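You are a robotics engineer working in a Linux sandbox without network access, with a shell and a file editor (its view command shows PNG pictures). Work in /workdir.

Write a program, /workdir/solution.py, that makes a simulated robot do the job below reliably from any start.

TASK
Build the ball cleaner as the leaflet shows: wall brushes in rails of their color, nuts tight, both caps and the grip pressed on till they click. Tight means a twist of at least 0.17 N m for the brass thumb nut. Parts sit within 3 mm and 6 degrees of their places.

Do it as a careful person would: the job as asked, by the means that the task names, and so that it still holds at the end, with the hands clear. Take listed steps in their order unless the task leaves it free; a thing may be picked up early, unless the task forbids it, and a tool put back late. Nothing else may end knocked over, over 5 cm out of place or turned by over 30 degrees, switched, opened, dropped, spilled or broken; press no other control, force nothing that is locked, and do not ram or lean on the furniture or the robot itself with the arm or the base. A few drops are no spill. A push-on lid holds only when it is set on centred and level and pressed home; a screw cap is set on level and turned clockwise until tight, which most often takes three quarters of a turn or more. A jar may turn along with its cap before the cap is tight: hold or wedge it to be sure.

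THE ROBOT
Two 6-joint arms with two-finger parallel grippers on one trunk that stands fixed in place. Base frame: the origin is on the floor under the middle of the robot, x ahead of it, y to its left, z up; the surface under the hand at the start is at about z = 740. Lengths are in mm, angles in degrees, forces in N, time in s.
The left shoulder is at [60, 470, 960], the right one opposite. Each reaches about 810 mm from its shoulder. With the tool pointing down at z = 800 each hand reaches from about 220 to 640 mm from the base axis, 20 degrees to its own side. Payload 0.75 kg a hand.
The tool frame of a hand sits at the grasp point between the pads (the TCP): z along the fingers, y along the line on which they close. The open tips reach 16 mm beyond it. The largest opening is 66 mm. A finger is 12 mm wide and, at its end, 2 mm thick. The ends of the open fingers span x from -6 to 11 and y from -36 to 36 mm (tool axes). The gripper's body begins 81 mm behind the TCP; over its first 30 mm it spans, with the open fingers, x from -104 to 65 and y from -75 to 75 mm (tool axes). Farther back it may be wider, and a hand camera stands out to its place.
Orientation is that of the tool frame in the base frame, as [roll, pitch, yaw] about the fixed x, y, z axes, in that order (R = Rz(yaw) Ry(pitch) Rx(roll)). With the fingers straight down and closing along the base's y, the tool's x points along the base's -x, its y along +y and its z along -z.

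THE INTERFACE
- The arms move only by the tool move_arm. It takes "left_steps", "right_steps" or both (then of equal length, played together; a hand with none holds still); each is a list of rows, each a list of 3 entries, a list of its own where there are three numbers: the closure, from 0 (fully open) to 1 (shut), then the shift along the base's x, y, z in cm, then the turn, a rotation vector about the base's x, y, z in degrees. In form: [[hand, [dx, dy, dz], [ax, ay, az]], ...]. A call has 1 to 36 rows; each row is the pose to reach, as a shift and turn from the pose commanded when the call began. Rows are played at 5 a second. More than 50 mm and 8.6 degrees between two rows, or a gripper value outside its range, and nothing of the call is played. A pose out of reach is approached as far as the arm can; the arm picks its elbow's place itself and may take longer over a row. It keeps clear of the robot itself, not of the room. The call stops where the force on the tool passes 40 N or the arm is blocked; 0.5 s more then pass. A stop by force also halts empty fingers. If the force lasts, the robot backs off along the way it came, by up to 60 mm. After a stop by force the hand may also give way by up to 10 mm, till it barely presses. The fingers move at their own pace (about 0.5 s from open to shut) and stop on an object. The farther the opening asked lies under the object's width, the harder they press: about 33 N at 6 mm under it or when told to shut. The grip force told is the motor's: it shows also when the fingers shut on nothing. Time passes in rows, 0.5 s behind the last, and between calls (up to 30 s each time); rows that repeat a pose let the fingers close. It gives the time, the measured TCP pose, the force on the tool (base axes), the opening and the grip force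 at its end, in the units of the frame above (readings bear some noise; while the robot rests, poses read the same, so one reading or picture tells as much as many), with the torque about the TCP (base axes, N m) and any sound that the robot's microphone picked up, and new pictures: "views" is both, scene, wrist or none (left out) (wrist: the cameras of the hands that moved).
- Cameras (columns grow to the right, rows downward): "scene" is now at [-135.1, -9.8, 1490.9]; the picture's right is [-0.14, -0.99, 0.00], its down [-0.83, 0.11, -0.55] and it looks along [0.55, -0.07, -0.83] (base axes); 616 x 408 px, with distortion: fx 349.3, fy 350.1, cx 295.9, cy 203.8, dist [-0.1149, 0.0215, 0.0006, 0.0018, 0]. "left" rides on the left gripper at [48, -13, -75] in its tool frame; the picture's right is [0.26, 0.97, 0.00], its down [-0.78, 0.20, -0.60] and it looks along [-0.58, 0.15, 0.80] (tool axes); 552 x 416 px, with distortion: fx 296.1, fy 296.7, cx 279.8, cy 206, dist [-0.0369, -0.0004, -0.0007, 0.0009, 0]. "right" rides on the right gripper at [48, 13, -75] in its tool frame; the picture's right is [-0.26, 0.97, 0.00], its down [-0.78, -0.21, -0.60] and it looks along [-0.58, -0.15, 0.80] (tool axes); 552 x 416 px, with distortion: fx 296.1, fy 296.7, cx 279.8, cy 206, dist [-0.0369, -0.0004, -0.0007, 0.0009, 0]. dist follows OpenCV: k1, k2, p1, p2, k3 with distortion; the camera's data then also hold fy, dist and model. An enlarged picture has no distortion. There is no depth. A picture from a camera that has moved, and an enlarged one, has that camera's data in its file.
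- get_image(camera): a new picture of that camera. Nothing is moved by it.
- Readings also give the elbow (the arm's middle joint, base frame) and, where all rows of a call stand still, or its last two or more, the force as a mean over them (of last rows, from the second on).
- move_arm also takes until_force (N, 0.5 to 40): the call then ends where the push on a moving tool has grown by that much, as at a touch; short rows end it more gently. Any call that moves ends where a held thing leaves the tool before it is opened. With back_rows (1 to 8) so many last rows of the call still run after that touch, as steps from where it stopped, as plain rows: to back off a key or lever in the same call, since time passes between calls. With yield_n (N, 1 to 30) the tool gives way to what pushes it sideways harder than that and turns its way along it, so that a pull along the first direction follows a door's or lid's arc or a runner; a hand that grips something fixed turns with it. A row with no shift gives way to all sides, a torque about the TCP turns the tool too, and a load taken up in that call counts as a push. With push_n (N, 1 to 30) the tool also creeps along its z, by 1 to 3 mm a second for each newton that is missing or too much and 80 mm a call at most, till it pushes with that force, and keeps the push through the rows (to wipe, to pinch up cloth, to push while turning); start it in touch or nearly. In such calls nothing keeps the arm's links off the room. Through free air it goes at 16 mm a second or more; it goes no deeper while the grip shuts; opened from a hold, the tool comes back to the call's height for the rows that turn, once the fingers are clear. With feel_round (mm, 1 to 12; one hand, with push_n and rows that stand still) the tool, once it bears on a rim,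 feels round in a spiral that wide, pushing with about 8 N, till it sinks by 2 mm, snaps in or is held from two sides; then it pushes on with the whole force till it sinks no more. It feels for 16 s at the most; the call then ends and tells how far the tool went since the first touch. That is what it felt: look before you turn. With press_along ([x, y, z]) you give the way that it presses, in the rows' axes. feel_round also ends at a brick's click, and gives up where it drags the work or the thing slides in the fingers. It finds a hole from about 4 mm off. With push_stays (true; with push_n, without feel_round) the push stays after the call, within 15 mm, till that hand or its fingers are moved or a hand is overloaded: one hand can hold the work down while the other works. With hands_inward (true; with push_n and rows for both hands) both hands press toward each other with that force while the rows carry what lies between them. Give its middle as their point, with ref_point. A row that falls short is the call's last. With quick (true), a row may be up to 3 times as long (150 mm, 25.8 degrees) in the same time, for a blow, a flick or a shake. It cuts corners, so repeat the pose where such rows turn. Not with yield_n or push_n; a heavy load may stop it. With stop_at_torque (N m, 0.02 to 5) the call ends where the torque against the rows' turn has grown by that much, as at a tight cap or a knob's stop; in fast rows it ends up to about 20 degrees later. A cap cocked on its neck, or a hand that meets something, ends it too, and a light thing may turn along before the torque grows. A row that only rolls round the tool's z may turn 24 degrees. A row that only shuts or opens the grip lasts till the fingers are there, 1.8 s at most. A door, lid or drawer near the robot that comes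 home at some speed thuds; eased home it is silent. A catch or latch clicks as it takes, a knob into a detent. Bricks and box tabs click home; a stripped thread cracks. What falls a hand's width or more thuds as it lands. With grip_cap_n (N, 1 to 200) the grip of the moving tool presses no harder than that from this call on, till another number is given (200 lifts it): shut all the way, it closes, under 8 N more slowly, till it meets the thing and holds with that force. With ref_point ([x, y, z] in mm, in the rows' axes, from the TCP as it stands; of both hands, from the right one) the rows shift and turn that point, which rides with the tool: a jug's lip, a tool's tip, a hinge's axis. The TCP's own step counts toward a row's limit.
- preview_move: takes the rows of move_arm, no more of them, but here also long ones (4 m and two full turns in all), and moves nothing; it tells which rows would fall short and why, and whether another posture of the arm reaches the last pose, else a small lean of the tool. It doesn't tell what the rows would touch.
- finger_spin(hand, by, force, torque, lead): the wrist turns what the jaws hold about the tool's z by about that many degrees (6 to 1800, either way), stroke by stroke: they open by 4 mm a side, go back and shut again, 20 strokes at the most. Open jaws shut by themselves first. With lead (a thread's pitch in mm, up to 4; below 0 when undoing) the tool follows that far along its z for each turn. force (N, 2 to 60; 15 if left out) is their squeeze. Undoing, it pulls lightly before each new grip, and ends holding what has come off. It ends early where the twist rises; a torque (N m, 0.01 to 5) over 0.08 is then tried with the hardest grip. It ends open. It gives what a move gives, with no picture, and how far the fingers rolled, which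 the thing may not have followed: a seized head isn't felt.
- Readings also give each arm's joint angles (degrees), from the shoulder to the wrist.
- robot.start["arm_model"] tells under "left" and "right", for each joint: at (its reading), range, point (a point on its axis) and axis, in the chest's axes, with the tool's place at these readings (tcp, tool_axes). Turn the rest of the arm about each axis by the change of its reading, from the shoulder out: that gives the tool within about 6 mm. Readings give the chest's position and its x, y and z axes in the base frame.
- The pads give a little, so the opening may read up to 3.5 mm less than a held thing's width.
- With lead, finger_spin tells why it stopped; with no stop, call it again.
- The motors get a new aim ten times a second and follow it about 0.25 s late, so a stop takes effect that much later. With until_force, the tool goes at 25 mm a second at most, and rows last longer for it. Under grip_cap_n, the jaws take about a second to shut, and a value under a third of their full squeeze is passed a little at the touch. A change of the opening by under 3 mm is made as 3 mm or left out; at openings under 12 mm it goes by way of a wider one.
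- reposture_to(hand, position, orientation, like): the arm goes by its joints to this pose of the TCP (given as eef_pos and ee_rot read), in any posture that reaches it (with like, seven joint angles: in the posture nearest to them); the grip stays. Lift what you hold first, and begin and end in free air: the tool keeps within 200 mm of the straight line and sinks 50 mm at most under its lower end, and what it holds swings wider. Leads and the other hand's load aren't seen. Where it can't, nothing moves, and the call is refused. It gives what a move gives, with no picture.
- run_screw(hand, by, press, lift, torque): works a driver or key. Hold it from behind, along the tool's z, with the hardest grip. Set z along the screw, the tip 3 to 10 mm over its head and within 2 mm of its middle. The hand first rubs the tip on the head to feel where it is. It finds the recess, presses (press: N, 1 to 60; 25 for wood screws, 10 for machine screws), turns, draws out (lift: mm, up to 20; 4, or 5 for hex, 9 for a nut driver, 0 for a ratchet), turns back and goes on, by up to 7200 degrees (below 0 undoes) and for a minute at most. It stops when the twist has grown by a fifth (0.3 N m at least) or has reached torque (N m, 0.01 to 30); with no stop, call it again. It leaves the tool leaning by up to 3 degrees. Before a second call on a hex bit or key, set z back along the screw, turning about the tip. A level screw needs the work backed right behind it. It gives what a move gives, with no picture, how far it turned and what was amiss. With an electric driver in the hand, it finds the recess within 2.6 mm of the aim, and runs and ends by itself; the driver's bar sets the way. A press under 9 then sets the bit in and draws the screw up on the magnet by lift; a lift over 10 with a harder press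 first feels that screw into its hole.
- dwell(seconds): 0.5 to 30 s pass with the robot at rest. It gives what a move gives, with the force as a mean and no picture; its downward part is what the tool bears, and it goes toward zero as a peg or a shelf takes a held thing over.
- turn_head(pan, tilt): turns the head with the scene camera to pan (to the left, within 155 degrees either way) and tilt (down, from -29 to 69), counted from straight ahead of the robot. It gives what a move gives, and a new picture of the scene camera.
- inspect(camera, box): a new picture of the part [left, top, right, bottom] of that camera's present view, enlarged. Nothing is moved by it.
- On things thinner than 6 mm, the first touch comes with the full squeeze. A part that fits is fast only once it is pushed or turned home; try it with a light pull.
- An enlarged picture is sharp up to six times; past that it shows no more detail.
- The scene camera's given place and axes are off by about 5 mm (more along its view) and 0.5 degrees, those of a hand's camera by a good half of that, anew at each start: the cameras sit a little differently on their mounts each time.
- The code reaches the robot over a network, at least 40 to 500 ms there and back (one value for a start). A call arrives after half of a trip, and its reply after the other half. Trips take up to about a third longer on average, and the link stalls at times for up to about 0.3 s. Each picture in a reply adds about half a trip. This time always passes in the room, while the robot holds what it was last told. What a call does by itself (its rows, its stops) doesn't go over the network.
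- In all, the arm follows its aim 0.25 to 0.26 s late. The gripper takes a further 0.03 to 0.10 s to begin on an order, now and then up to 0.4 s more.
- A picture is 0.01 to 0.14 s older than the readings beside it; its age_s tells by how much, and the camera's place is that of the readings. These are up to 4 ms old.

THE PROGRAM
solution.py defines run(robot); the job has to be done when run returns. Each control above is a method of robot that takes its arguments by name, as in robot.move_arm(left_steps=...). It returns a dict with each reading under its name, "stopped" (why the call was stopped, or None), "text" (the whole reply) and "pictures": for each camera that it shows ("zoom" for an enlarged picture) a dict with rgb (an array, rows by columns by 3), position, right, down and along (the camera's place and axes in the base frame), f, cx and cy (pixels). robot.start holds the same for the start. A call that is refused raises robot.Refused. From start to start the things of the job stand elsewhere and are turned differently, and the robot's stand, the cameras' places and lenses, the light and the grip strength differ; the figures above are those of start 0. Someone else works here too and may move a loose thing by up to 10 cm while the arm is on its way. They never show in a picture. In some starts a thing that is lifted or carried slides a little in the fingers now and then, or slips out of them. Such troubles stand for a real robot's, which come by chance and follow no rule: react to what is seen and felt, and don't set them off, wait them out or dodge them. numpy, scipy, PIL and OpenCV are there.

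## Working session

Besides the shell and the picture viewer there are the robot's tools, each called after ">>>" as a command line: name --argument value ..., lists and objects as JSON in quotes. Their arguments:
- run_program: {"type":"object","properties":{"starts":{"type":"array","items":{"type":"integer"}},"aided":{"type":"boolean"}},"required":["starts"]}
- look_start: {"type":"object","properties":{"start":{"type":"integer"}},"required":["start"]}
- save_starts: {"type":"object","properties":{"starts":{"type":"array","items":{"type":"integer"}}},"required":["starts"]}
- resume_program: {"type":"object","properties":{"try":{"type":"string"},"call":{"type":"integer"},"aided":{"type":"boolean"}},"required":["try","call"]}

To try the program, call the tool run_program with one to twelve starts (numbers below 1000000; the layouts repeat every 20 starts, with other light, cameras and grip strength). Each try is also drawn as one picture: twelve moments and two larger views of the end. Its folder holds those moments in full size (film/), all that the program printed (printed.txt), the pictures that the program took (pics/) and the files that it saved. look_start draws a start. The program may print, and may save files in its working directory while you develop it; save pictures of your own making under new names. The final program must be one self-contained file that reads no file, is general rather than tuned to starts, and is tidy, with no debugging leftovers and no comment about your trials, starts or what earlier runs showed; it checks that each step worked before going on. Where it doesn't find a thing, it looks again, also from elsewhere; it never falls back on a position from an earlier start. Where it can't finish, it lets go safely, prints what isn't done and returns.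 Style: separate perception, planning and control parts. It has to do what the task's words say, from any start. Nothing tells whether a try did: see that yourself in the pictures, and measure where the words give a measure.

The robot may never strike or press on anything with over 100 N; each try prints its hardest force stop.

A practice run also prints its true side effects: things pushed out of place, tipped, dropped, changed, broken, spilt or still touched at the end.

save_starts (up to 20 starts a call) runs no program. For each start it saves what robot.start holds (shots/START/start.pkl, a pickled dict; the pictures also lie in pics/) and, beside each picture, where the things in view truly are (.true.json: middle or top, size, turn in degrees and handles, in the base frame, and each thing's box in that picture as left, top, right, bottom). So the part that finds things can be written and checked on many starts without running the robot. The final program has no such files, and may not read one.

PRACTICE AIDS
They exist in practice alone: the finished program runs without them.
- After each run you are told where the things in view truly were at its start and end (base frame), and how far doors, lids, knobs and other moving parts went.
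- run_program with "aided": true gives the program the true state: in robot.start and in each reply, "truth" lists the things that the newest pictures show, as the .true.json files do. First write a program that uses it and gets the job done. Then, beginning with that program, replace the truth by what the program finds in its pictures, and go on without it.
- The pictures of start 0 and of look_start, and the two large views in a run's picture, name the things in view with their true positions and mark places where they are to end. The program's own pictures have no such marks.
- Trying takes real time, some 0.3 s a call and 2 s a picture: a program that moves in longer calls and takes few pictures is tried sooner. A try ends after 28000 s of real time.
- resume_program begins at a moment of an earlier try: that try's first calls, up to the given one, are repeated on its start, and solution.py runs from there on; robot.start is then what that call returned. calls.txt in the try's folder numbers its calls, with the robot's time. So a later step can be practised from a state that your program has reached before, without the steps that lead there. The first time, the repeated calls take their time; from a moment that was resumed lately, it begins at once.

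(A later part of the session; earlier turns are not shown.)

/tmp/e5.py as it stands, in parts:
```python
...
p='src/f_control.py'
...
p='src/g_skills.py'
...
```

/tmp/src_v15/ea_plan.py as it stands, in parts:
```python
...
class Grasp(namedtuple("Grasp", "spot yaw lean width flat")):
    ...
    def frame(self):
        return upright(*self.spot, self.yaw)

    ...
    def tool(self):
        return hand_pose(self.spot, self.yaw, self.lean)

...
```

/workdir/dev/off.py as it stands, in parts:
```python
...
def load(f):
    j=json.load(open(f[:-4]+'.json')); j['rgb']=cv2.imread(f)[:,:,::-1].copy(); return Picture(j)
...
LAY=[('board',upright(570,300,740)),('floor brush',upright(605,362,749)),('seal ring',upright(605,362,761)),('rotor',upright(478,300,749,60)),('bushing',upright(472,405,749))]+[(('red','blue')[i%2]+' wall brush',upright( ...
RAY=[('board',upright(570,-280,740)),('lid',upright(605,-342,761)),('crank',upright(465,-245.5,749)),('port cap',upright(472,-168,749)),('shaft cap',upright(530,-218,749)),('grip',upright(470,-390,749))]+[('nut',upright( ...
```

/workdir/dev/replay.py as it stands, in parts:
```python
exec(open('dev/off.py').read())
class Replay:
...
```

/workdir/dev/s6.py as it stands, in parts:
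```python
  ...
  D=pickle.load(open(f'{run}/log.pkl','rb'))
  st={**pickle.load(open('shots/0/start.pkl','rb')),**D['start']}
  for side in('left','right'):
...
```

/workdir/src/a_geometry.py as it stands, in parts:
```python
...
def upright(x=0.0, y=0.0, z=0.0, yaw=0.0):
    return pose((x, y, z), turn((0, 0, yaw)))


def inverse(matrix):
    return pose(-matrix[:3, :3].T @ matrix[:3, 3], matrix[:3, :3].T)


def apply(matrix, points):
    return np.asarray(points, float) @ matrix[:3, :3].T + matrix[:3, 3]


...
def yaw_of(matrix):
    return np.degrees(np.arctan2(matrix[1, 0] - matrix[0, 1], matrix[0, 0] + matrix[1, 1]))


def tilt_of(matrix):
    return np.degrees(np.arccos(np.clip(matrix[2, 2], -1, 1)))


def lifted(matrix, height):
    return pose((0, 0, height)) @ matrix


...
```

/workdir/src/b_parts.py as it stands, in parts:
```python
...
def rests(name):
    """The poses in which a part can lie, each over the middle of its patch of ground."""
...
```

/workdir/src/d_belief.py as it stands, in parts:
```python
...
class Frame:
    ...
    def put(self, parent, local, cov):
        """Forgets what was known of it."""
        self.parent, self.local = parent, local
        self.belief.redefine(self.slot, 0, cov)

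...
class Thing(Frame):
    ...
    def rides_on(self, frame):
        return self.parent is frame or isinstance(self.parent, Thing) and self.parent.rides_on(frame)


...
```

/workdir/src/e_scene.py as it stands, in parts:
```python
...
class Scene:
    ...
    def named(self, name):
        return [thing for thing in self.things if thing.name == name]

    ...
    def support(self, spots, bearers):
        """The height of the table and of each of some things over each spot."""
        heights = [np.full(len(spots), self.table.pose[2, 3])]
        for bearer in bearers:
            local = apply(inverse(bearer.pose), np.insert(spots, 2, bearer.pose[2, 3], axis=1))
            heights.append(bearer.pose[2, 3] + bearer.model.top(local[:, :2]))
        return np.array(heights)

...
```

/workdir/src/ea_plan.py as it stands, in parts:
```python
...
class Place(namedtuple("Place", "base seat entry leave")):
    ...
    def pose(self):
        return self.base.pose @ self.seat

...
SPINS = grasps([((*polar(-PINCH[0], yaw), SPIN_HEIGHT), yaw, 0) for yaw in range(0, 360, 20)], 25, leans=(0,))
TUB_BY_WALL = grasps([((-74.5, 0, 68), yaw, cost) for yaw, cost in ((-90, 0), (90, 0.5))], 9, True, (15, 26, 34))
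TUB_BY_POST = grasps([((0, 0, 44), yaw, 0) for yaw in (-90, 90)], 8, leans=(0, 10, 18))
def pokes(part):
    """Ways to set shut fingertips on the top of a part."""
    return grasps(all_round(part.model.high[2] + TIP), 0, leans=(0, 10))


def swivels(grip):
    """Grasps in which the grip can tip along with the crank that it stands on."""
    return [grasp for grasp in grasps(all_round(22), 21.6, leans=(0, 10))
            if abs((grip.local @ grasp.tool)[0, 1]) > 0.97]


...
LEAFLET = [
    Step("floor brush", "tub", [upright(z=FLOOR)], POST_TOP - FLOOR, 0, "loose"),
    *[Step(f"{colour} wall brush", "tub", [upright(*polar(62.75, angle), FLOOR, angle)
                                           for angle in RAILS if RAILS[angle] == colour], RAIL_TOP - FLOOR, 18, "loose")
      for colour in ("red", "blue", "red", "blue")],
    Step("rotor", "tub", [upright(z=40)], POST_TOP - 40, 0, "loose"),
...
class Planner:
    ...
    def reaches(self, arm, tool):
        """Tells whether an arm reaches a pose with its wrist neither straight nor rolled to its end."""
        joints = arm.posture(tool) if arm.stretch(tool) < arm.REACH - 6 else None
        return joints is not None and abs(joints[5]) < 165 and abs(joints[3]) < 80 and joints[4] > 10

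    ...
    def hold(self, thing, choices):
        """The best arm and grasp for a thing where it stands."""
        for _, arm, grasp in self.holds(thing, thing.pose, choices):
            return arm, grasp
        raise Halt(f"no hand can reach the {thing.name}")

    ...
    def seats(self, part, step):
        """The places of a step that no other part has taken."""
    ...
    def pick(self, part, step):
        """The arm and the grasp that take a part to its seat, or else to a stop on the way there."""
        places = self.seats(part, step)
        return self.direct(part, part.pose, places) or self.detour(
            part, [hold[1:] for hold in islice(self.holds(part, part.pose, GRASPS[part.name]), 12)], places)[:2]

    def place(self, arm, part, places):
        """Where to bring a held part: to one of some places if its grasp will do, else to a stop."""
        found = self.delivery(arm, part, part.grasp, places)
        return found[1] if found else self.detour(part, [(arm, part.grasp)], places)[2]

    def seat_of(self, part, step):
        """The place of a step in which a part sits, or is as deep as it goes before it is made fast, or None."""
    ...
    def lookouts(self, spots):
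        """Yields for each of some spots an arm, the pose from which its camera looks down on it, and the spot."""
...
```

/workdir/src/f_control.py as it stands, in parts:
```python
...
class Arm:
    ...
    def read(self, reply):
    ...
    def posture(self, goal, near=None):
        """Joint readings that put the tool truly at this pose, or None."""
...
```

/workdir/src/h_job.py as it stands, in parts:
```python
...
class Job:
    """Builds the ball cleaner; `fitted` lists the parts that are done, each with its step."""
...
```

```bash
cd /workdir && cat > dev/p1.py <<'EOF'
exec(open('dev/off.py').read())
class Fake: start=pickle.load(open('shots/0/start.pkl','rb'))
tiny=np.eye(6)*1e-4
def desc(arm,g): return f'{arm.side[0]}{round(180-tilt_of(g.tool))*(1 if g.tool[:3,2]@g.frame[:3,0]>=-1e-6 else -1)}'
def setup():
    job=Job(Fake()); sc=job.scene
    for n,T in LAY+RAY:
        next(t for t in sc.kit if t.name==n and not t.parent).put(sc.table,inverse(sc.table.pose)@T,tiny)
    return job
def bring(job,part,step,verbose=False):
    P=job.planner; sc=job.scene; out=[]
    for i in range(4):
        t=time.time()
        try:
            arm,g=P.pick(part,step); a=arm.posture(part.pose@g.tool); part.grasp=g; pl=P.place(arm,part,P.seats(part,step))
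        except Halt as e: return out+['FAIL']
        b=arm.posture(lifted(pl.pose@g.tool,pl.leave))
        if verbose: print(f'{part.name:16s} {desc(arm,g)} spot {np.round(g.frame[:3,3])} yaw {yaw_of(g.frame):.0f} J {a.round()} {b.round()} to {pl.pose[:3,3].round()} {yaw_of(pl.seat):.0f}  {time.time()-t:.1f}s')
        out.append(desc(arm,g)+(f'*{tilt_of(pl.seat):.0f}' if pl.base is sc.table else '')+(f'[{time.time()-t:.0f}s]' if time.time()-t>3 else ''))
        part.put(pl.base,pl.seat,tiny)
        if pl.base is not sc.table: assert P.seat_of(part,step); return out
    return out+['LOOP']
def trial(x,y,yaw,verbose=False,drops=0):
    job=setup(); sc=job.scene; P=job.planner
    tub=sc.tub; out=[]; rng=np.random.default_rng(1)
    for far in ((520,10),(543,27),(620,-60),(335,-35)):
        tub.put(sc.table,upright(*far,0,0),tiny); out.append(desc(*P.hold(tub,TUB_BY_WALL if far[0]>400 else TUB_BY_POST)))
    tub.put(sc.table,upright(x,y,0,yaw),tiny)
    for step in LEAFLET:
        part=max([p for p in sc.named(step.part) if not p.rides_on(tub)],key=lambda p:p.pose[0,3])
        home=part.local.copy()
        for rest in rests(part.name) if drops else ():
            res=[]
            while len(res)<drops:
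                s=rng.uniform(0,0.7); spot=home[:2,3]*(1-s)+s*np.array([x,y])+rng.normal(0,35,2)
                part.put(None,home,tiny)
                T=upright(*spot,sc.support(spot[None],sc.named('board')).max(),rng.uniform(0,360))@rest
                pts=apply(T,part.model.points)
                if any(o.name!='board' and np.any(np.all((apply(inverse(o.pose),pts)>o.model.low-3)&(apply(inverse(o.pose),pts)<o.model.high+3),axis=1)) for o in sc.things): continue
                part.put(sc.table,inverse(sc.table.pose)@T,tiny); res.append(','.join(bring(job,part,step)))
            print(f'{part.name:16s} rest {tilt_of(rest):.0f}:',' '.join(res),flush=True)
        part.put(sc.table,home,tiny)
        out+=bring(job,part,step,verbose)
        if part.name=='grip': out.append('('+desc(*P.hold(part,swivels(part)))+')')
        elif step.finish=='pressed': out.append('('+desc(*P.hold(part,pokes(part)))+')')
        elif step.finish=='screwed': out.append('('+desc(*P.hold(part,SPINS))+')')
    print(x,y,yaw,' '.join(out))
    if verbose: print([(a.side,s.round()) for a,g,s in P.lookouts([np.array(s,float) for s in ((x,y),(x+140,y),(x,y+140),(x,y-140),(570,300),(570,-280),(680,0),(700,400))])])
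for a in sys.argv[1:]: trial(*eval(a))
EOF
python3 dev/p1.py 292,-35,6,True 300,-25,-5 283,-45,15 302,-35,25 
```

```text
floor brush      l0 spot [ 0.  0. 20.] yaw -20 J [11. 54. 57. -0. 69. -9.] [65. 54. 56. -0. 70. -9.] to [292. -35. 756.] -60  0.1s
red wall brush   l18 spot [-1.  0. 55.] yaw 0 J [ 31.  52.  55. -11.  57.  35.] [65. 49. 56. -9. 59. 30.] to [341. -74. 756.] -45  0.0s
blue wall brush  l34 spot [-1.  0. 55.] yaw 0 J [ 30.  59.  48. -23.  45.  42.] [ 60.  46.  67.  37.  59. -86.] to [253. -84. 756.] -135  0.0s
red wall brush   l18 spot [-1.  0. 55.] yaw 0 J [ 40.  31.  96. -18.  40.  52.] [  65.   49.   56.    8.   91. -155.] to [243.   4. 756.] 135  0.0s
blue wall brush  l18 spot [-1.  0. 55.] yaw 0 J [ 35.  40.  79. -14.  47.  43.] [ 65.  49.  56. -16.  83. 119.] to [331.  14. 756.] 45  0.0s
rotor            l0 spot [ 0.  0. 60.] yaw -80 J [22. 31. 93.  0. 56.  2.] [65. 49. 53. -0. 78. -9.] to [292. -35. 780.] 0  0.0s
seal ring        l0 spot [ 5. 75.  3.] yaw -4 J [ 3. 54. 59.  0. 68. -1.] [62. 35. 82.  0. 63. 64.] to [292. -35. 818.] 0  0.0s
lid              r0 spot [-46.   0.  13.] yaw 30 J [ 14.  45.  73.  -0.  61. -16.] [66. 31. 87.  0. 62. 30.] to [292. -35. 823.] 0  0.0s
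nut              r34 spot [ 0.  0. 11.] yaw 20 J [29. 64. 47. -8. 36. 14.] [ 64.   8. 131. -50.  13.  65.] to [ 271. -120.  828.] 20  0.0s
nut              r18 spot [ 0.  0. 11.] yaw 20 J [31. 60. 49. -4. 53. 13.] [55. 34. 82. -4. 47. 12.] to [380. -26. 828.] 20  0.0s
nut              r0 spot [ 0.  0. 11.] yaw 120 J [ 33.  61.  46.  -0.  74. -87.] [69. 47. 56.  0. 77.  3.] to [253.  44. 828.] -60  0.1s
port cap         r0 spot [0. 0. 9.] yaw 40 J [36. 46. 75. -0. 59. -4.] [67. 31. 86.  0. 63.  1.] to [246. -40. 832.] 20  0.0s
bushing          l0 spot [ 0.  0. 15.] yaw 0 J [  9.  31. 103.   0.  45.   9.] [65. 49. 54.  0. 77. 51.] to [292. -35. 822.] -20  0.1s
crank            r0 spot [  0. -16.   9.] yaw -90 J [ 27.  37.  94.   0.  49. 117.] [ 61.  30.  83.   0.  66. 145.] to [292. -35. 849.] 0  0.0s
grip             r0 spot [ 0.  0. 22.] yaw 20 J [ 11.  30. 103.  -0.  46.  -9.] [57. 22. 90. -0. 67. -9.] to [299. -97. 859.] 40  0.0s
shaft cap        r0 spot [0. 0. 9.] yaw 20 J [28. 50. 67.  0. 63.  8.] [62. 33. 76. -0. 71. -4.] to [292. -35. 861.] 40  0.0s
292 -35 6 l15 l15 r34 r0 l0 l18 l34 l18 l18 l0 l0 r0 r34 (r0) r18 (r0) r0 (l0) r0 (r0) l0 r0 r0 (r0) r0 (r0)
[('right', array([292., -35.])), ('right', array([432., -35.])), ('left', array([292., 105.])), ('right', array([ 292., -175.])), ('left', array([570., 300.])), ('right', array([ 570., -280.])), ('left', array([680.,   0.])), ('left', array([700., 400.]))]
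300 -25 -5 l15 l15 r34 r0 l0 l18 l34 l0 l18 l0 l0 r0 r34 (r0) r18 (r0) r10 (l0) r0 (r0) l0 r0 r0 (r0) r0 (r0)
283 -45 15 l15 l15 r34 r0 l0 l18 l34 l18 l18 l0 l0 r0 r34 (r0) r18 (l0) r0 (r0) r0 (r0) l10 r0 r0 (r0) r0 (r0)Traceback (most recent call last):
  File "/workdir/dev/p1.py", line 49, in <module>
    for a in sys.argv[1:]: trial(*eval(a))
                           ~~~~~^^^^^^^^^^
  File "/workdir/dev/p1.py", line 46, in trial
    elif step.finish=='screwed': out.append('('+desc(*P.hold(part,SPINS))+')')
                                                      ~~~~~~^^^^^^^^^^^^
  File "/workdir/src/ea_plan.py", line 170, in hold
    raise Halt(f"no hand can reach the {thing.name}")
Halt: no hand can reach the nut
```

```bash
cd /workdir && for f in runs/01[45]_start*/say.txt; do grep DRAGGED $f | tail -1 | cut -d' ' -f3- ; done | tr '\n' ';'; echo; python3 - <<'EOF'
import json,glob
for i in range(20):
    for t in json.load(open(f'/workdir/shots/{i}/pics/000_scene.true.json')) if 1 else []:
        if isinstance(t,dict) and 'tub' in t['name']: print(i,t['centre'][:2],t['yaw']+90,end='; ')
EOF
sed -i 's/abs(joints\[3\]) < 80 and joints\[4\] > 10/abs(joints[3]) < 80 and joints[4] > 22/' src/ea_plan.py; python3 dev/p1.py 292,-35,6,True | grep -E "nut|brush"; timeout 550 python3 dev/p1.py 292,-35,6,False,5
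```

```text
  DRAGGED [287.1 -37.2 739.2] 5.3;  DRAGGED [294.4 -40.5 740.3] 3.9;  DRAGGED [285.8 -34.1 739.2] 4.7;  DRAGGED [287.4 -36.1 740.1] 3.2;  DRAGGED [291.7 -39.2 739.8] 3.9;  DRAGGED [288.8 -38.7 740.1] 5.1;  DRAGGED [299.1 -40.9 739.5] 7.1;  DRAGGED [298.2 -39.  739.8] 4.2;  DRAGGED [293.4 -39.2 739.6] 3.8;  DRAGGED [288.7 -36.9 739.6] 5.0;  DRAGGED [301.5 -41.8 740.1] 6.0;  DRAGGED [293.7 -39.6 740. ] 2.5;
floor brush      l0 spot [ 0.  0. 20.] yaw -20 J [11. 54. 57. -0. 69. -9.] [65. 54. 56. -0. 70. -9.] to [292. -35. 756.] -60  0.1s
red wall brush   l18 spot [-1.  0. 55.] yaw 0 J [ 31.  52.  55. -11.  57.  35.] [65. 49. 56. -9. 59. 30.] to [341. -74. 756.] -45  0.0s
blue wall brush  l34 spot [-1.  0. 55.] yaw 0 J [ 30.  59.  48. -23.  45.  42.] [ 60.  46.  67.  37.  59. -86.] to [253. -84. 756.] -135  0.0s
red wall brush   l18 spot [-1.  0. 55.] yaw 0 J [ 40.  31.  96. -18.  40.  52.] [  65.   49.   56.    8.   91. -155.] to [243.   4. 756.] 135  0.0s
blue wall brush  l18 spot [-1.  0. 55.] yaw 0 J [ 35.  40.  79. -14.  47.  43.] [ 65.  49.  56. -16.  83. 119.] to [331.  14. 756.] 45  0.0s
nut              r34 spot [ 0.  0. 11.] yaw 20 J [29. 64. 47. -8. 36. 14.] [ 49.  10. 128.  57.  24. -86.] to [ 271. -120.  828.] 60  0.0s
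nut              r18 spot [ 0.  0. 11.] yaw 20 J [31. 60. 49. -4. 53. 13.] [55. 34. 82. -4. 47. 12.] to [380. -26. 828.] 20  0.0s
nut              r0 spot [ 0.  0. 11.] yaw 120 J [ 33.  61.  46.  -0.  74. -87.] [69. 47. 56.  0. 77.  3.] to [253.  44. 828.] -60  0.1s
floor brush      rest 0: l0 l0 l0 l0 l0
red wall brush   rest 90: FAIL FAIL FAIL FAIL FAIL
red wall brush   rest 90: FAIL FAIL FAIL FAIL FAIL
blue wall brush  rest 90: FAIL FAIL FAIL FAIL l90*90,l50
blue wall brush  rest 90: FAIL FAIL FAIL FAIL FAIL
red wall brush   rest 90: l-90*90[5s],l90*90[5s],l90*90[5s],l90*90[5s],LOOP l-50*90,r-40 l90*90[4s],l90*90[5s],l90*90[5s],l90*90[5s],LOOP FAIL FAIL
red wall brush   rest 90: FAIL FAIL FAIL FAIL FAIL
blue wall brush  rest 90: l-50*90[4s],l50*90[5s],l50*90[5s],l50*90[6s],LOOP l-90*90[6s],l-90*90[5s],l-90*90[5s],l-90*90[5s],LOOP l-50*90[3s],l-50*90[4s],l-50*90[4s],l-40*90,LOOP l-50*90[5s],l-50*90[4s],l-50*90[4s],l-40*90,LOOP l-50*90[5s],l-50*90[4s],l-50*90[3s],l-40*90,LOOP
blue wall brush  rest 90: FAIL FAIL FAIL FAIL FAIL
rotor            rest 0: l0 l0 l0 l0 l0
rotor            rest 108: l-50*0,l0 l-63*0,l0 l-90*108[4s],l-63*0,l0 l90*108[5s],l-63*0,l0 l-63*0,l0
rotor            rest 108: FAIL l-63*0,l0 l90*108[4s],l-90*108[3s],l-90*108[3s],l-90*108[4s],LOOP l-63*0,l0 l90*108[3s],l-90*108[4s],l-90*108,l-90*108,LOOP
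rotor            rest 108: FAIL l-63 l-50 FAIL l90*108,l-63
seal ring        rest 0: l0 l0 l0 l10 l18
lid              rest 0: r0 r10 r0 r0 r18
nut              rest 0: r34 r26 r10 r10 r34
nut              rest 51: r18 r90*51,r63 FAIL r-25 FAIL
nut              rest 90: r-50 FAIL FAIL r135*90,l-40 FAIL
nut              rest 180: FAIL FAIL FAIL r180*180,r180*180,r180*180,r180*180,LOOP FAIL
nut              rest 0: r0 r34 r18 FAIL l10
nut              rest 51: r-40 FAIL FAIL r34 r34
nut              rest 90: r135*90,l-40 r135*90,l-40 r90*51,r63 FAIL r-63
nut              rest 180: r180*180,r180*180,r180*180,r180*180,LOOP r180*180,r180*180,r180*180,r180*180,LOOP FAIL FAIL FAIL
nut              rest 0: r0 r0 r0 r10 r10
nut              rest 51: r90*51,r-40 r63*51,r18 r-63*51,r18 FAIL r18
nut              rest 90: FAIL r-63*51,r18 r-63*51,r18 r-50*51,r-40 FAIL
nut              rest 180: r180*180,r180*180,r180*180,r180*180,LOOP r180*180,r180*180,r180*180,r180*180,LOOP r180*180,r180*180,r180*180,r180*180,LOOP r180*180,r180*180,r180*180,r180*180,LOOP FAIL
port cap         rest 0: r0 r0 r0 r0 FAIL
port cap         rest 90: r50 r50 r-63*90,r50 r-50*90,r42 r50
port cap         rest 180: r180*180,r180*180,r180*180,r180*180,LOOP r180*180,r180*180,r180*180,r180*180,LOOP r180*180,r180*180,r180*180,r180*180,LOOP FAIL r180*180,r180*180,r180*180,r180*180,LOOP
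bushing          rest 0: l0 l0 l0 l0 l0
bushing          rest 50: l0 l26 l10 l10 l10
bushing          rest 90: l-90*50,l34 l90*50,l10 l-90*50,l0 l50*0,l0 l-90*50,l0
bushing          rest 180: l-135*90[11s],l-40*0,l0 l-135*90[7s],l-90*50,l10 l-135*90[8s],l-90*50,l34 l-135*90[8s],l-90*50,l0 l-135*90[9s],l-90*50,l10
crank            rest 0: r0 r0 r0 r0 r0
crank            rest 90: r50 r-50*0,r0 FAIL r-90*90,r50 r-63*90,r50
crank            rest 90: r-90*90,r-50 r-50 r90*90,r-50 r50 r-63*90,r-50
grip             rest 0: r0 r0 r0 r0 r10
grip             rest 87: r50 FAIL r-90*87,r50 r135*87,r-63 r50
shaft cap        rest 0: r0 r0 r0 r0 r0
shaft cap        rest 90: FAIL r-90*90,r50 FAIL r-50 FAIL
shaft cap        rest 180: FAIL FAIL FAIL FAIL FAIL
292 -35 6 l15 l15 r34 r0 l0 l18 l34 l18 l18 l0 l0 r0 r34 (r0) r18 (r0) r0 (l0) r0 (r0) l0 r0 r0 (r0) r0 (r0)
```

```bash
cd /workdir && wc -l src/*.py dev/*.py | tail -60 && cat build.sh && ls runs | tail -20
```

```text
     9 dev/d3.py
    51 dev/d4.py
     5 dev/d5.py
    15 dev/d6.py
    49 dev/dims.py
    16 dev/e1.py
    21 dev/e2.py
    17 dev/e3.py
    26 dev/e4.py
     8 dev/ed.py
     8 dev/fing.py
    65 dev/harness.py
    22 dev/j1.py
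    51 dev/j2.py
    33 dev/k1.py
    32 dev/k10.py
    22 dev/k11.py
    30 dev/k12.py
    22 dev/k2.py
    15 dev/k3.py
    20 dev/k4.py
    30 dev/k5.py
     8 dev/k6.py
    14 dev/k7.py
     5 dev/k8.py
    24 dev/k9.py
     9 dev/m1.py
    31 dev/m2.py
    43 dev/m3.py
     8 dev/m4.py
    11 dev/m5.py
    18 dev/m6.py
    27 dev/m7.py
     6 dev/m8.py
    25 dev/m9.py
    14 dev/mont.py
    18 dev/off.py
    49 dev/p1.py
    14 dev/plot.py
    23 dev/replay.py
    23 dev/s1.py
    24 dev/s2.py
    22 dev/s3.py
    21 dev/s4.py
    22 dev/s5.py
    24 dev/s6.py
     9 dev/s7.py
    14 dev/s8.py
     9 dev/t1.py
    18 dev/util.py
    12 dev/x1.py
    46 dev/x2.py
    42 dev/x3.py
    12 dev/x4.py
    30 dev/x5.py
    27 dev/x6.py
    31 dev/x7.py
    64 dev/x8.py
    18 dev/x9.py
  3866 total
#!/bin/bash
# build.sh [dev script]: concatenates the sources into solution.py
cd /workdir
if [ -n "$1" ]; then cat src/*.py dev/harness.py dev/common.py "$@" > solution.py; else cat src/*.py > solution.py; fi
python3 -m py_compile solution.py
013_start4
014_start0
014_start1
014_start2
014_start3
014_start4
014_start5
015_start0
015_start1
015_start10
015_start11
015_start2
015_start3
015_start4
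015_start5
015_start6
015_start7
015_start8
015_start9
016_start0
```

```bash
cd /workdir && cat src/a_geometry.py src/b_parts.py
```

```text
"""Builds the ball cleaner from its leaflet with two soft arms and three cameras.

Lengths are in mm, angles in degrees, and poses are 4 x 4 matrices in the base frame.
"""
from collections import namedtuple
from functools import cached_property
from itertools import islice

import cv2
import numpy as np
from scipy.linalg import block_diag
from scipy.spatial import ConvexHull
from scipy.spatial.transform import Rotation

# =============================================================================
# Geometry: poses and solid shapes
# =============================================================================


def turn(vector):
    """Rotation matrix of a rotation vector."""
    return cv2.Rodrigues(np.radians(np.asarray(vector, float)))[0]


def turn_vector(rotation):
    return Rotation.from_matrix(rotation).as_rotvec(degrees=True)


def pose(position=(0, 0, 0), rotation=None):
    matrix = np.eye(4)
    matrix[:3, 3] = position
    if rotation is not None:
        matrix[:3, :3] = rotation
    return matrix


def upright(x=0.0, y=0.0, z=0.0, yaw=0.0):
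    return pose((x, y, z), turn((0, 0, yaw)))


def inverse(matrix):
    return pose(-matrix[:3, :3].T @ matrix[:3, 3], matrix[:3, :3].T)


def apply(matrix, points):
    return np.asarray(points, float) @ matrix[:3, :3].T + matrix[:3, 3]


def twist_pose(twist):
    """Pose of six numbers: a shift and a rotation vector."""
    return pose(twist[:3], turn(twist[3:]))


def pose_twist(matrix):
    return np.r_[matrix[:3, 3], turn_vector(matrix[:3, :3])]


def adjoint(matrix):
    """Takes a small twist of the frame `matrix` to the frame that it is given in."""
    rotation = matrix[:3, :3]
    result = np.kron(np.eye(2), rotation)
    result[:3, 3:] = np.radians(np.cross(matrix[:3, 3], rotation.T).T)
    return result


def spread(*sigmas):
    """Covariance of independent errors."""
    return np.diag(np.square(np.array(sigmas, float)))


def carried(matrix, cov):
    """The covariance of a twist of the frame `matrix`, in the frame that it is given in."""
    return adjoint(matrix) @ cov @ adjoint(matrix).T


def yaw_of(matrix):
    return np.degrees(np.arctan2(matrix[1, 0] - matrix[0, 1], matrix[0, 0] + matrix[1, 1]))


def tilt_of(matrix):
    return np.degrees(np.arccos(np.clip(matrix[2, 2], -1, 1)))


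def lifted(matrix, height):
    return pose((0, 0, height)) @ matrix


def wrap(angle, period=360.0):
    return (angle + period / 2) % period - period / 2


def polar(radius, angle):
    return radius * np.cos(np.radians(angle)), radius * np.sin(np.radians(angle))


def along(start, end, step):
    """Evenly spaced points inside a line, with its direction at each."""
    start, end = np.asarray(start, float), np.asarray(end, float)
    length = np.linalg.norm(end - start)
    count = max(1, round(length / step))
    points = start + np.outer((np.arange(count) + 0.5) / count, end - start)
    return points, np.tile((end - start) / length, (count, 1))


UP = np.array([0.0, 0.0, 1.0])
CUBE = np.array([(x, y, z) for x in (-1, 1) for y in (-1, 1) for z in (-1, 1)])


class Round:
    """An upright cylinder or cone; without a colour it is a hole."""

    def __init__(self, radius, low, high, colour=None, at=(0, 0), top_radius=None, edges=True):
        self.radii = (radius, radius if top_radius is None else top_radius)
        self.low, self.high, self.colour, self.edges = low, high, colour, edges
        self.at = np.array(at, float)
        self.bounds = (np.r_[self.at - max(self.radii), low], np.r_[self.at + max(self.radii), high])

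    def radius_at(self, z):
        return np.interp(z, (self.low, self.high), self.radii)

    def holds(self, x, y, z):
        near = np.hypot(x - self.at[0], y - self.at[1]) <= self.radius_at(z)
        return near & (z >= self.low) & (z <= self.high)

    def corners(self, step):
        """Points on its edges, each with the normals of the two faces that meet there."""
        for z, radius in zip((self.low, self.high), self.radii):
            count = max(12, round(2 * np.pi * radius / step))
            out = np.c_[(*polar(1, np.arange(count) * 360 / count), np.zeros(count))]
            yield np.r_[self.at, z] + radius * out, out, np.tile(UP, (count, 1))

    def flanks(self, step):
        """Points on its axis with their radii, from which its outline is found."""
        points = along((*self.at, self.low), (*self.at, self.high), step)[0]
        return np.c_[points, self.radius_at(points[:, 2])]


class Prism:
    """An upright prism on a convex outline; without a colour it is a hole."""

    def __init__(self, outline, low, high, colour=None, edges=True):
        outline = np.array(outline, float)
        self.outline = outline[ConvexHull(outline).vertices]
        self.low, self.high, self.colour, self.edges = low, high, colour, edges
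        sides = np.roll(self.outline, -1, axis=0) - self.outline
        self.normals = np.c_[sides[:, 1], -sides[:, 0], np.zeros(len(sides))]
        self.normals /= np.linalg.norm(self.normals, axis=1, keepdims=True)
        self.bounds = (np.r_[outline.min(0), low], np.r_[outline.max(0), high])

    def holds(self, x, y, z):
        within = True
        for corner, normal in zip(self.outline, self.normals):
            within = within & ((x - corner[0]) * normal[0] + (y - corner[1]) * normal[1] <= 0)
        return within & (z >= self.low) & (z <= self.high)

    def corners(self, step):
        for i, (corner, normal) in enumerate(zip(self.outline, self.normals)):
            following = self.outline[(i + 1) % len(self.outline)]
            lines = [((*corner, z), (*following, z), UP) for z in (self.low, self.high)]
            if normal @ self.normals[i - 1] < 0.6:
                lines.append(((*corner, self.low), (*corner, self.high), self.normals[i - 1]))
            for start, end, other in lines:
                points = along(start, end, step)[0]
                yield points, np.tile(normal, (len(points), 1)), np.tile(other, (len(points), 1))

    def flanks(self, step):
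        return np.zeros((0, 4))


def block(xs, ys, zs, colour=None, yaw=0.0, edges=True):
    outline = np.array([(x, y) for x in xs for y in ys], float) @ turn((0, 0, yaw))[:2, :2].T
    return Prism(outline, *zs, colour, edges)


def rounded(circles, low, high, colour):
    """A prism drawn tight round some circles, each given as (x, y, radius)."""
    angles = np.arange(0, 360, 15)
    outline = np.vstack([np.c_[polar(radius, angles)] + (x, y) for x, y, radius in circles])
    return Prism(outline, low, high, colour)


class Model:
    """A part made of shapes, added or cut away in their order, with points on its edges."""

    def __init__(self, shapes, step=2.5, cell=0.5):
        self.shapes, self.cell = shapes, cell
        solids = [shape for shape in shapes if shape.colour]
        self.low = np.min([shape.bounds[0] for shape in solids], axis=0)
        self.high = np.max([shape.bounds[1] for shape in solids], axis=0)
        drawn = [shape for shape in shapes if shape.edges]
        found = [corner for shape in drawn for corner in shape.corners(step)]
        points, first, second = (np.vstack(column) for column in zip(*found))
        filled = sum(self.holds(points + 0.2 * (a * first + b * second)).astype(int)
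                     for a in (-1, 1) for b in (-1, 1))
        real = filled % 2 == 1
        self.points, self.tangents = points[real], np.cross(first, second)[real]
        self.flanks = np.vstack([np.zeros((0, 4))] + [s.flanks(step) for s in drawn if s.colour])

    def holds(self, points):
        filled = np.zeros(len(points), bool)
        for shape in self.shapes:
            filled[shape.holds(*points.T)] = bool(shape.colour)
        return filled

    @cached_property
    def cells(self):
        """The part as a grid of shape numbers (0 is empty), to trace lines of sight through."""
        axes = [np.arange(a + self.cell / 2, b, self.cell) for a, b in zip(self.low, self.high)]
        cells = np.zeros([len(axis) for axis in axes], np.uint8)
        for i, shape in enumerate(self.shapes):
            box = tuple(slice(*np.searchsorted(axis, ends)) for axis, ends in zip(axes, zip(*shape.bounds)))
            within = shape.holds(*np.ix_(*(axis[span] for axis, span in zip(axes, box))))
            cells[box][within] = i + 1 if shape.colour else 0
        return cells

    @cached_property
    def relief(self):
        """The height of the part over each cell of its ground plan, with a border of nothing."""
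        filled = self.cells > 0
        tops = self.low[2] + self.cell * (filled.shape[2] - filled[..., ::-1].argmax(2))
        return np.pad(np.where(filled.any(2), tops, -np.inf), 1, constant_values=-np.inf)

    def top(self, spots):
        index = np.clip((spots - self.low[:2]) / self.cell + 1, 0, np.array(self.relief.shape) - 1)
        return self.relief[tuple(index.astype(int).T)]

    def edges(self, eye):
        """Edge points with their directions and a spot in the free air beside each.

        They take in the outlines of round sides as seen from `eye`.
        """
        centres, radii = self.flanks[:, :3], self.flanks[:, 3]
        toward = eye[:2] - centres[:, :2]
        bearing = np.degrees(np.arctan2(toward[:, 1], toward[:, 0]))
        half = np.degrees(np.arccos(np.minimum(radii / np.linalg.norm(toward, axis=1), 1)))
        found = [(self.points, self.tangents, self.points)]
        for side in (-1, 1):
            out = np.c_[(*polar(1, bearing + side * half), np.zeros(len(radii)))]
            rim = centres + out * radii[:, None]
            real = ~self.holds(rim + 0.3 * out) & self.holds(rim - 0.3 * out)
            found.append((rim[real], np.tile(UP, (real.sum(), 1)), (rim + self.cell * out)[real]))
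        return [np.vstack(column) for column in zip(*found)]

    def trace(self, starts, ends):
        """Shape numbers met along straight lines, one row for each line."""
        span = ends - starts
        span[np.abs(span) < 1e-9] = 1e-9
        a, b = (self.low - starts) / span, (self.high - starts) / span
        enter = np.maximum(np.minimum(a, b).max(1), 0)
        leave = np.minimum(np.maximum(a, b).min(1), 1)
        crossing = enter < leave
        if not crossing.any():
            return np.zeros((len(starts), 1), np.uint8)
        first = (starts + enter[:, None] * span - self.low)[crossing] / self.cell
        inside = ((leave - enter)[:, None] * span)[crossing] / self.cell
        count = int(np.linalg.norm(inside, axis=1).max() / 1.5) + 1
        shares = (np.arange(count, dtype=np.float32) + 0.5) / count
        index = tuple(np.clip((first[:, k, None] + inside[:, k, None] * shares).astype(int), 0, size - 1)
                      for k, size in enumerate(self.cells.shape))
        met = np.zeros((len(starts), count), np.uint8)
        met[crossing] = self.cells[index]
        return met

    def surface(self, eye, count):
        """Some points on the faces that are seen from `eye`, with their colours."""
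        filled = np.argwhere(self.cells[::2, ::2, ::2])
        inner = self.low + (2 * filled[np.random.default_rng(0).integers(len(filled), size=count)] + 0.5) * self.cell
        toward = (eye - inner) / np.linalg.norm(eye - inner, axis=1, keepdims=True)
        shares = np.arange(0, np.linalg.norm(self.high - self.low), 1.0)
        lines = inner[:, None] + toward[:, None] * shares[::-1, None]
        index = ((lines - self.low) / self.cell).astype(int)
        inside = np.all((lines >= self.low) & (index < self.cells.shape), axis=2)
        met = np.zeros(inside.shape, np.uint8)
        met[inside] = self.cells[tuple(index[inside].T)]
        first = np.arange(count), np.argmax(met > 0, axis=1)
        return lines[first], [self.shapes[number - 1].colour for number in met[first]]

    def hides(self, points, eye):
        toward = eye - points
        starts = points + 3 * self.cell * toward / np.linalg.norm(toward, axis=1, keepdims=True)
        return np.count_nonzero(self.trace(starts, np.tile(eye, (len(points), 1))), axis=1) > 1


class Wedge:
    """A convex lump of the robot: it hides what lies behind it and has a few sharp edges."""

    def __init__(self, vertices, lines=()):
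        self.vertices = np.array(vertices, float)
        self.planes = ConvexHull(self.vertices).equations
        sampled = [along(start, end, 1.5) for start, end in lines]
        self.points = np.vstack([np.zeros((0, 3))] + [points for points, _ in sampled])
        self.tangents = np.vstack([np.zeros((0, 3))] + [tangents for _, tangents in sampled])

    def edges(self, eye):
        return self.points, self.tangents, self.points

    def meets(self, points, margin):
        return np.any(np.all(points @ self.planes[:, :3].T + self.planes[:, 3] < margin, axis=1))

    def hides(self, points, eye):
        height = points @ self.planes[:, :3].T + self.planes[:, 3]
        rate = (eye - points) @ self.planes[:, :3].T
        crossing = -height / np.where(np.abs(rate) < 1e-9, 1e-9, rate)
        enter = np.where(rate < 0, crossing, 0).max(1)
        leave = np.where(rate >= 0, crossing, 1).min(1)
        return np.maximum(enter, 0) < leave


# =============================================================================
# The kit: shapes of the parts, their seats in the leaflet, and the robot's hand
# =============================================================================

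STUDS = [polar(88, angle) for angle in (0, 110, -110)]
RAILS = {45: "blue", -45: "red", -135: "blue", 135: "red"}
PORT = (-46, 0)
CRANK_PIN, CRANK_TOP = (0, -62.5), 10
FLOOR, RAIL_TOP, RIM, POST_TOP, STUD_TOP = 16, 64, 78, 53, 103


# Each colour beside the table's: its tint, how far that may be off, and its least and most brightness.
Colour = namedtuple("Colour", "tint slack dark bright")
COLOURS = {
    "wood": Colour((1.17, 1.03, 0.81), 0.13, 0.55, 1.2), "cream": Colour((1.05, 1.02, 0.94), 0.09, 1.0, 1.5),
    "black": Colour((1.03, 1.0, 0.97), 0.35, 0.0, 0.4), "grey": Colour((1.05, 1.0, 0.95), 0.18, 0.15, 0.9),
    "steel": Colour((1.04, 1.0, 0.96), 0.17, 0.45, 0.85), "brass": Colour((1.5, 1.12, 0.37), 0.22, 0.3, 0.8),
    "yellow": Colour((1.43, 1.17, 0.4), 0.3, 0.1, 0.6), "orange": Colour((1.73, 0.92, 0.35), 0.25, 0.25, 0.8),
    "red": Colour((1.9, 0.62, 0.48), 0.33, 0.08, 0.7), "blue": Colour((0.52, 0.88, 1.6), 0.42, 0.08, 0.75),
    "teal": Colour((0.47, 1.28, 1.25), 0.27, 0.2, 0.85), "green": Colour((0.66, 1.45, 0.89), 0.18, 0.3, 0.65),
    "dark green": Colour((0.74, 1.31, 0.95), 0.3, 0.05, 0.5),
}


def tub_shapes():
    shapes = [rounded([(x, y, 19.5) for x in (-75.5, 75.5) for y in (-75.5, 75.5)], 0, 8, "dark green"),
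              Round(74.5, 8, 72.5, "dark green"), Round(79, 72.5, RIM, "dark green"), Round(70, FLOOR, RIM),
              Round(4, FLOOR, POST_TOP, "steel")]
    for at in STUDS:
        shapes += [Round(11, 8, RIM, "dark green", at), Round(3, RIM, STUD_TOP - 1, "steel", at)]
    heights = (FLOOR, RAIL_TOP)
    for angle, colour in RAILS.items():
        shapes += [block((56.5, 69.5), (-24.5, 24.5), heights, colour, angle),
                   block((59.75, 66.25), (-20.25, 20.25), heights, None, angle),
                   block((55, 60), (-16, 16), heights, None, angle)]
    return shapes


def ears(colour):
    return [shape for at in STUDS for shape in (Round(11, 0, 5, colour, at), Round(3.9, 0, 5, None, at))]


def wall_brush(colour, bristles):
    return [block((-3, 3), (-20, 20), (0, 60), colour),
            block((-13, -3), (-12, 12), (4, 48), bristles, edges=False)]


def rotor_shapes():
    paddles = [block((0, 44), (-1.75, 1.75), (1, 28), "orange", angle) for angle in (60, 180, -60)]
    return paddles + [Round(10.5, 0, 30, "orange"), Round(6, 30, 69, "steel"),
                      block((-4.25, 4.25), (-4.25, 4.25), (69, 79.5), "steel"), Round(3, 79.5, 87.5, "steel")]


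# `period` is the turn after which a thing looks the same again: 0 for a round one.
# `share` is the least share of its outline that shows as edges in a picture.
Kind = namedtuple("Kind", "period share model")
KINDS = {
    "board": Kind(180, 0.38, Model([block((-140, 140), (-160, 160), (0, 9), "wood")], 6, 1.5)),
    "tub": Kind(360, 0.42, Model(tub_shapes(), 3, 1)),
    "floor brush": Kind(0, 0.48, Model([Round(47, 0, 2.5, "black"), Round(45, 2.5, 13, "yellow", edges=False),
                                        Round(11.5, 2.5, 24, "black"), Round(4.4, 0, 24)])),
    "red wall brush": Kind(360, 0.48, Model(wall_brush("red", "black"))),
    "blue wall brush": Kind(360, 0.48, Model(wall_brush("blue", "grey"))),
    "rotor": Kind(360, 0.48, Model(rotor_shapes())),
    "seal ring": Kind(360, 0.48, Model([Round(79.5, 0, 5, "black"), Round(70.3, 0, 5)] + ears("black"), 3)),
    "lid": Kind(360, 0.4, Model([Round(79, 0, 5, "cream"), Round(10.2, 0, 5), Round(25, 5, 17, "cream", PORT),
                                 Round(22, 0, 17, None, PORT)] + ears("cream"), 3)),
    "nut": Kind(0, 0.56, Model([Round(6.75, 0, 7, "brass"), Round(12.4, 7, 17, "brass"), Round(3.7, 0, 14)], 2)),
    "port cap": Kind(0, 0.58, Model([Round(29, 0, 11.5, "green"), Round(27, 11.5, 13, "green", edges=False),
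                                     Round(25.5, 0, 9)])),
    "bushing": Kind(0, 0.6, Model([Round(9.5, 0, 6.5, "teal"), Round(14.9, 6.5, 19, "teal"), Round(6.4, 0, 19)], 2)),
    "crank": Kind(360, 0.47, Model([rounded([(0, 0, 12), (*CRANK_PIN, 9)], 0, 10, "steel"),
                                    block((-4.6, 4.6), (-4.6, 4.6), (0, 10)), Round(4, 10, 34, "steel", CRANK_PIN)], 2)),
    "shaft cap": Kind(0, 0.6, Model([Round(10.3, 0, 12.5, "black"), Round(5, 12.5, 15.5, "black", edges=False)], 2)),
    "grip": Kind(0, 0.56, Model([Round(10.8, 0, 31, "red"), Round(12.4, 31, 37, "red"),
                                 Round(6, 37, 40, "red", edges=False), Round(4.5, 0, 26)], 2)),
}
KIT = ["board", "board", "tub", "lid", "seal ring", "floor brush", "rotor", *["red wall brush", "blue wall brush"] * 2,
       "port cap", "crank", "grip", "bushing", "nut", "nut", "nut", "shaft cap"]
# The rotor looks the same after a third of a turn, but for its square.
LOOKALIKES = {"rotor": ((0, 120, -120), Model([block((-4.25, 4.25), (-4.25, 4.25), (69, 79.5), "steel")], 1))}
ON_PEGS = {"seal ring": 12, "lid": 12}
# The ways in which a fallen part comes to rest: toward which side it tips, and how far.
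TIPS = {
    "red wall brush": [(0, 90), (180, 90)], "blue wall brush": [(0, 90), (180, 90)],
    "rotor": [(0, 108), (120, 108), (-120, 108)], "crank": [(0, 90), (180, 90)], "grip": [(0, 87)],
    "nut": [(0, 51), (0, 90), (0, 180)], "bushing": [(0, 50), (0, 90), (0, 180)],
    "port cap": [(0, 90), (0, 180)], "shaft cap": [(0, 90), (0, 180)],
}


def rests(name):
    """The poses in which a part can lie, each over the middle of its patch of ground."""
    poses = []
    for side, angle in [(0, 0)] * ("wall brush" not in name) + TIPS.get(name, []):
        rotation = turn((*polar(angle, side + 90), 0))
        points = KINDS[name].model.points @ rotation.T
        poses.append(pose(-np.r_[(points.min(0) + points.max(0))[:2] / 2, points[:, 2].min()], rotation))
    return poses


def finger(side):
    """The blade and the root of one finger, from the middle of its pad."""
    def mirrored(points):
        return [(x, side * y, z) for x, y, z in points]

    blade = [(x, y, 17.7) for x in (-2.2, 8.8) for y in (0, 3)]
    blade += [(x, y, -41.3) for x, y in ((21.3, 0), (-21.7, 3), (21.3, 26), (-21.7, 26))]
    lines = (((7.9, 0.3, 16.7), (-1.5, 0.3, 16.7)), ((7.9, 1.5, 16.7), (16.9, 16.9, -24.3)),
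             ((-1.5, 0, 16.7), (-15.6, 3.8, -24.3)))
    root = [(x, y, z) for y in (3, 36)
            for x, z in ((19, -35), (27, -41), (32, -54), (32, -79), (-28, -79), (-20, -39))]
    return Wedge(mirrored(blade), [mirrored(line) for line in lines]), Wedge(mirrored(root))


FINGERS = {side: finger(side) for side in (-1, 1)}


def fingers(width):
    return [(lump, pose((0, side * width / 2, 0))) for side in (-1, 1) for lump in FINGERS[side]]


def box(xs, ys, zs):
    return Wedge([(x, y, z) for x in xs for y in ys for z in zs])


PALM = [box((-104, 65), (-40, 40), (-81, -150)), box((-35, 35), (-75, 75), (-75, -125)),
        box((-40, 40), (-40, 40), (-125, -235)), box((35, 70), (-35, 35), (-62, -90))]
TRUNK = box((-300, 142), (-650, 650), (870, 902))
DOWN = pose(rotation=np.diag([-1.0, 1.0, -1.0]))
PINCH = np.array([3.0, 0.0, 11.0])
TIP = 6.7
OPEN = 66.0


def hand_pose(spot, yaw=0.0, lean=0.0):
    """The tool's pose with the fingers' pinch at a spot; it leans toward its camera."""
    return upright(*spot, yaw) @ pose(rotation=turn((0, -lean, 0))) @ DOWN @ pose(-PINCH)
```

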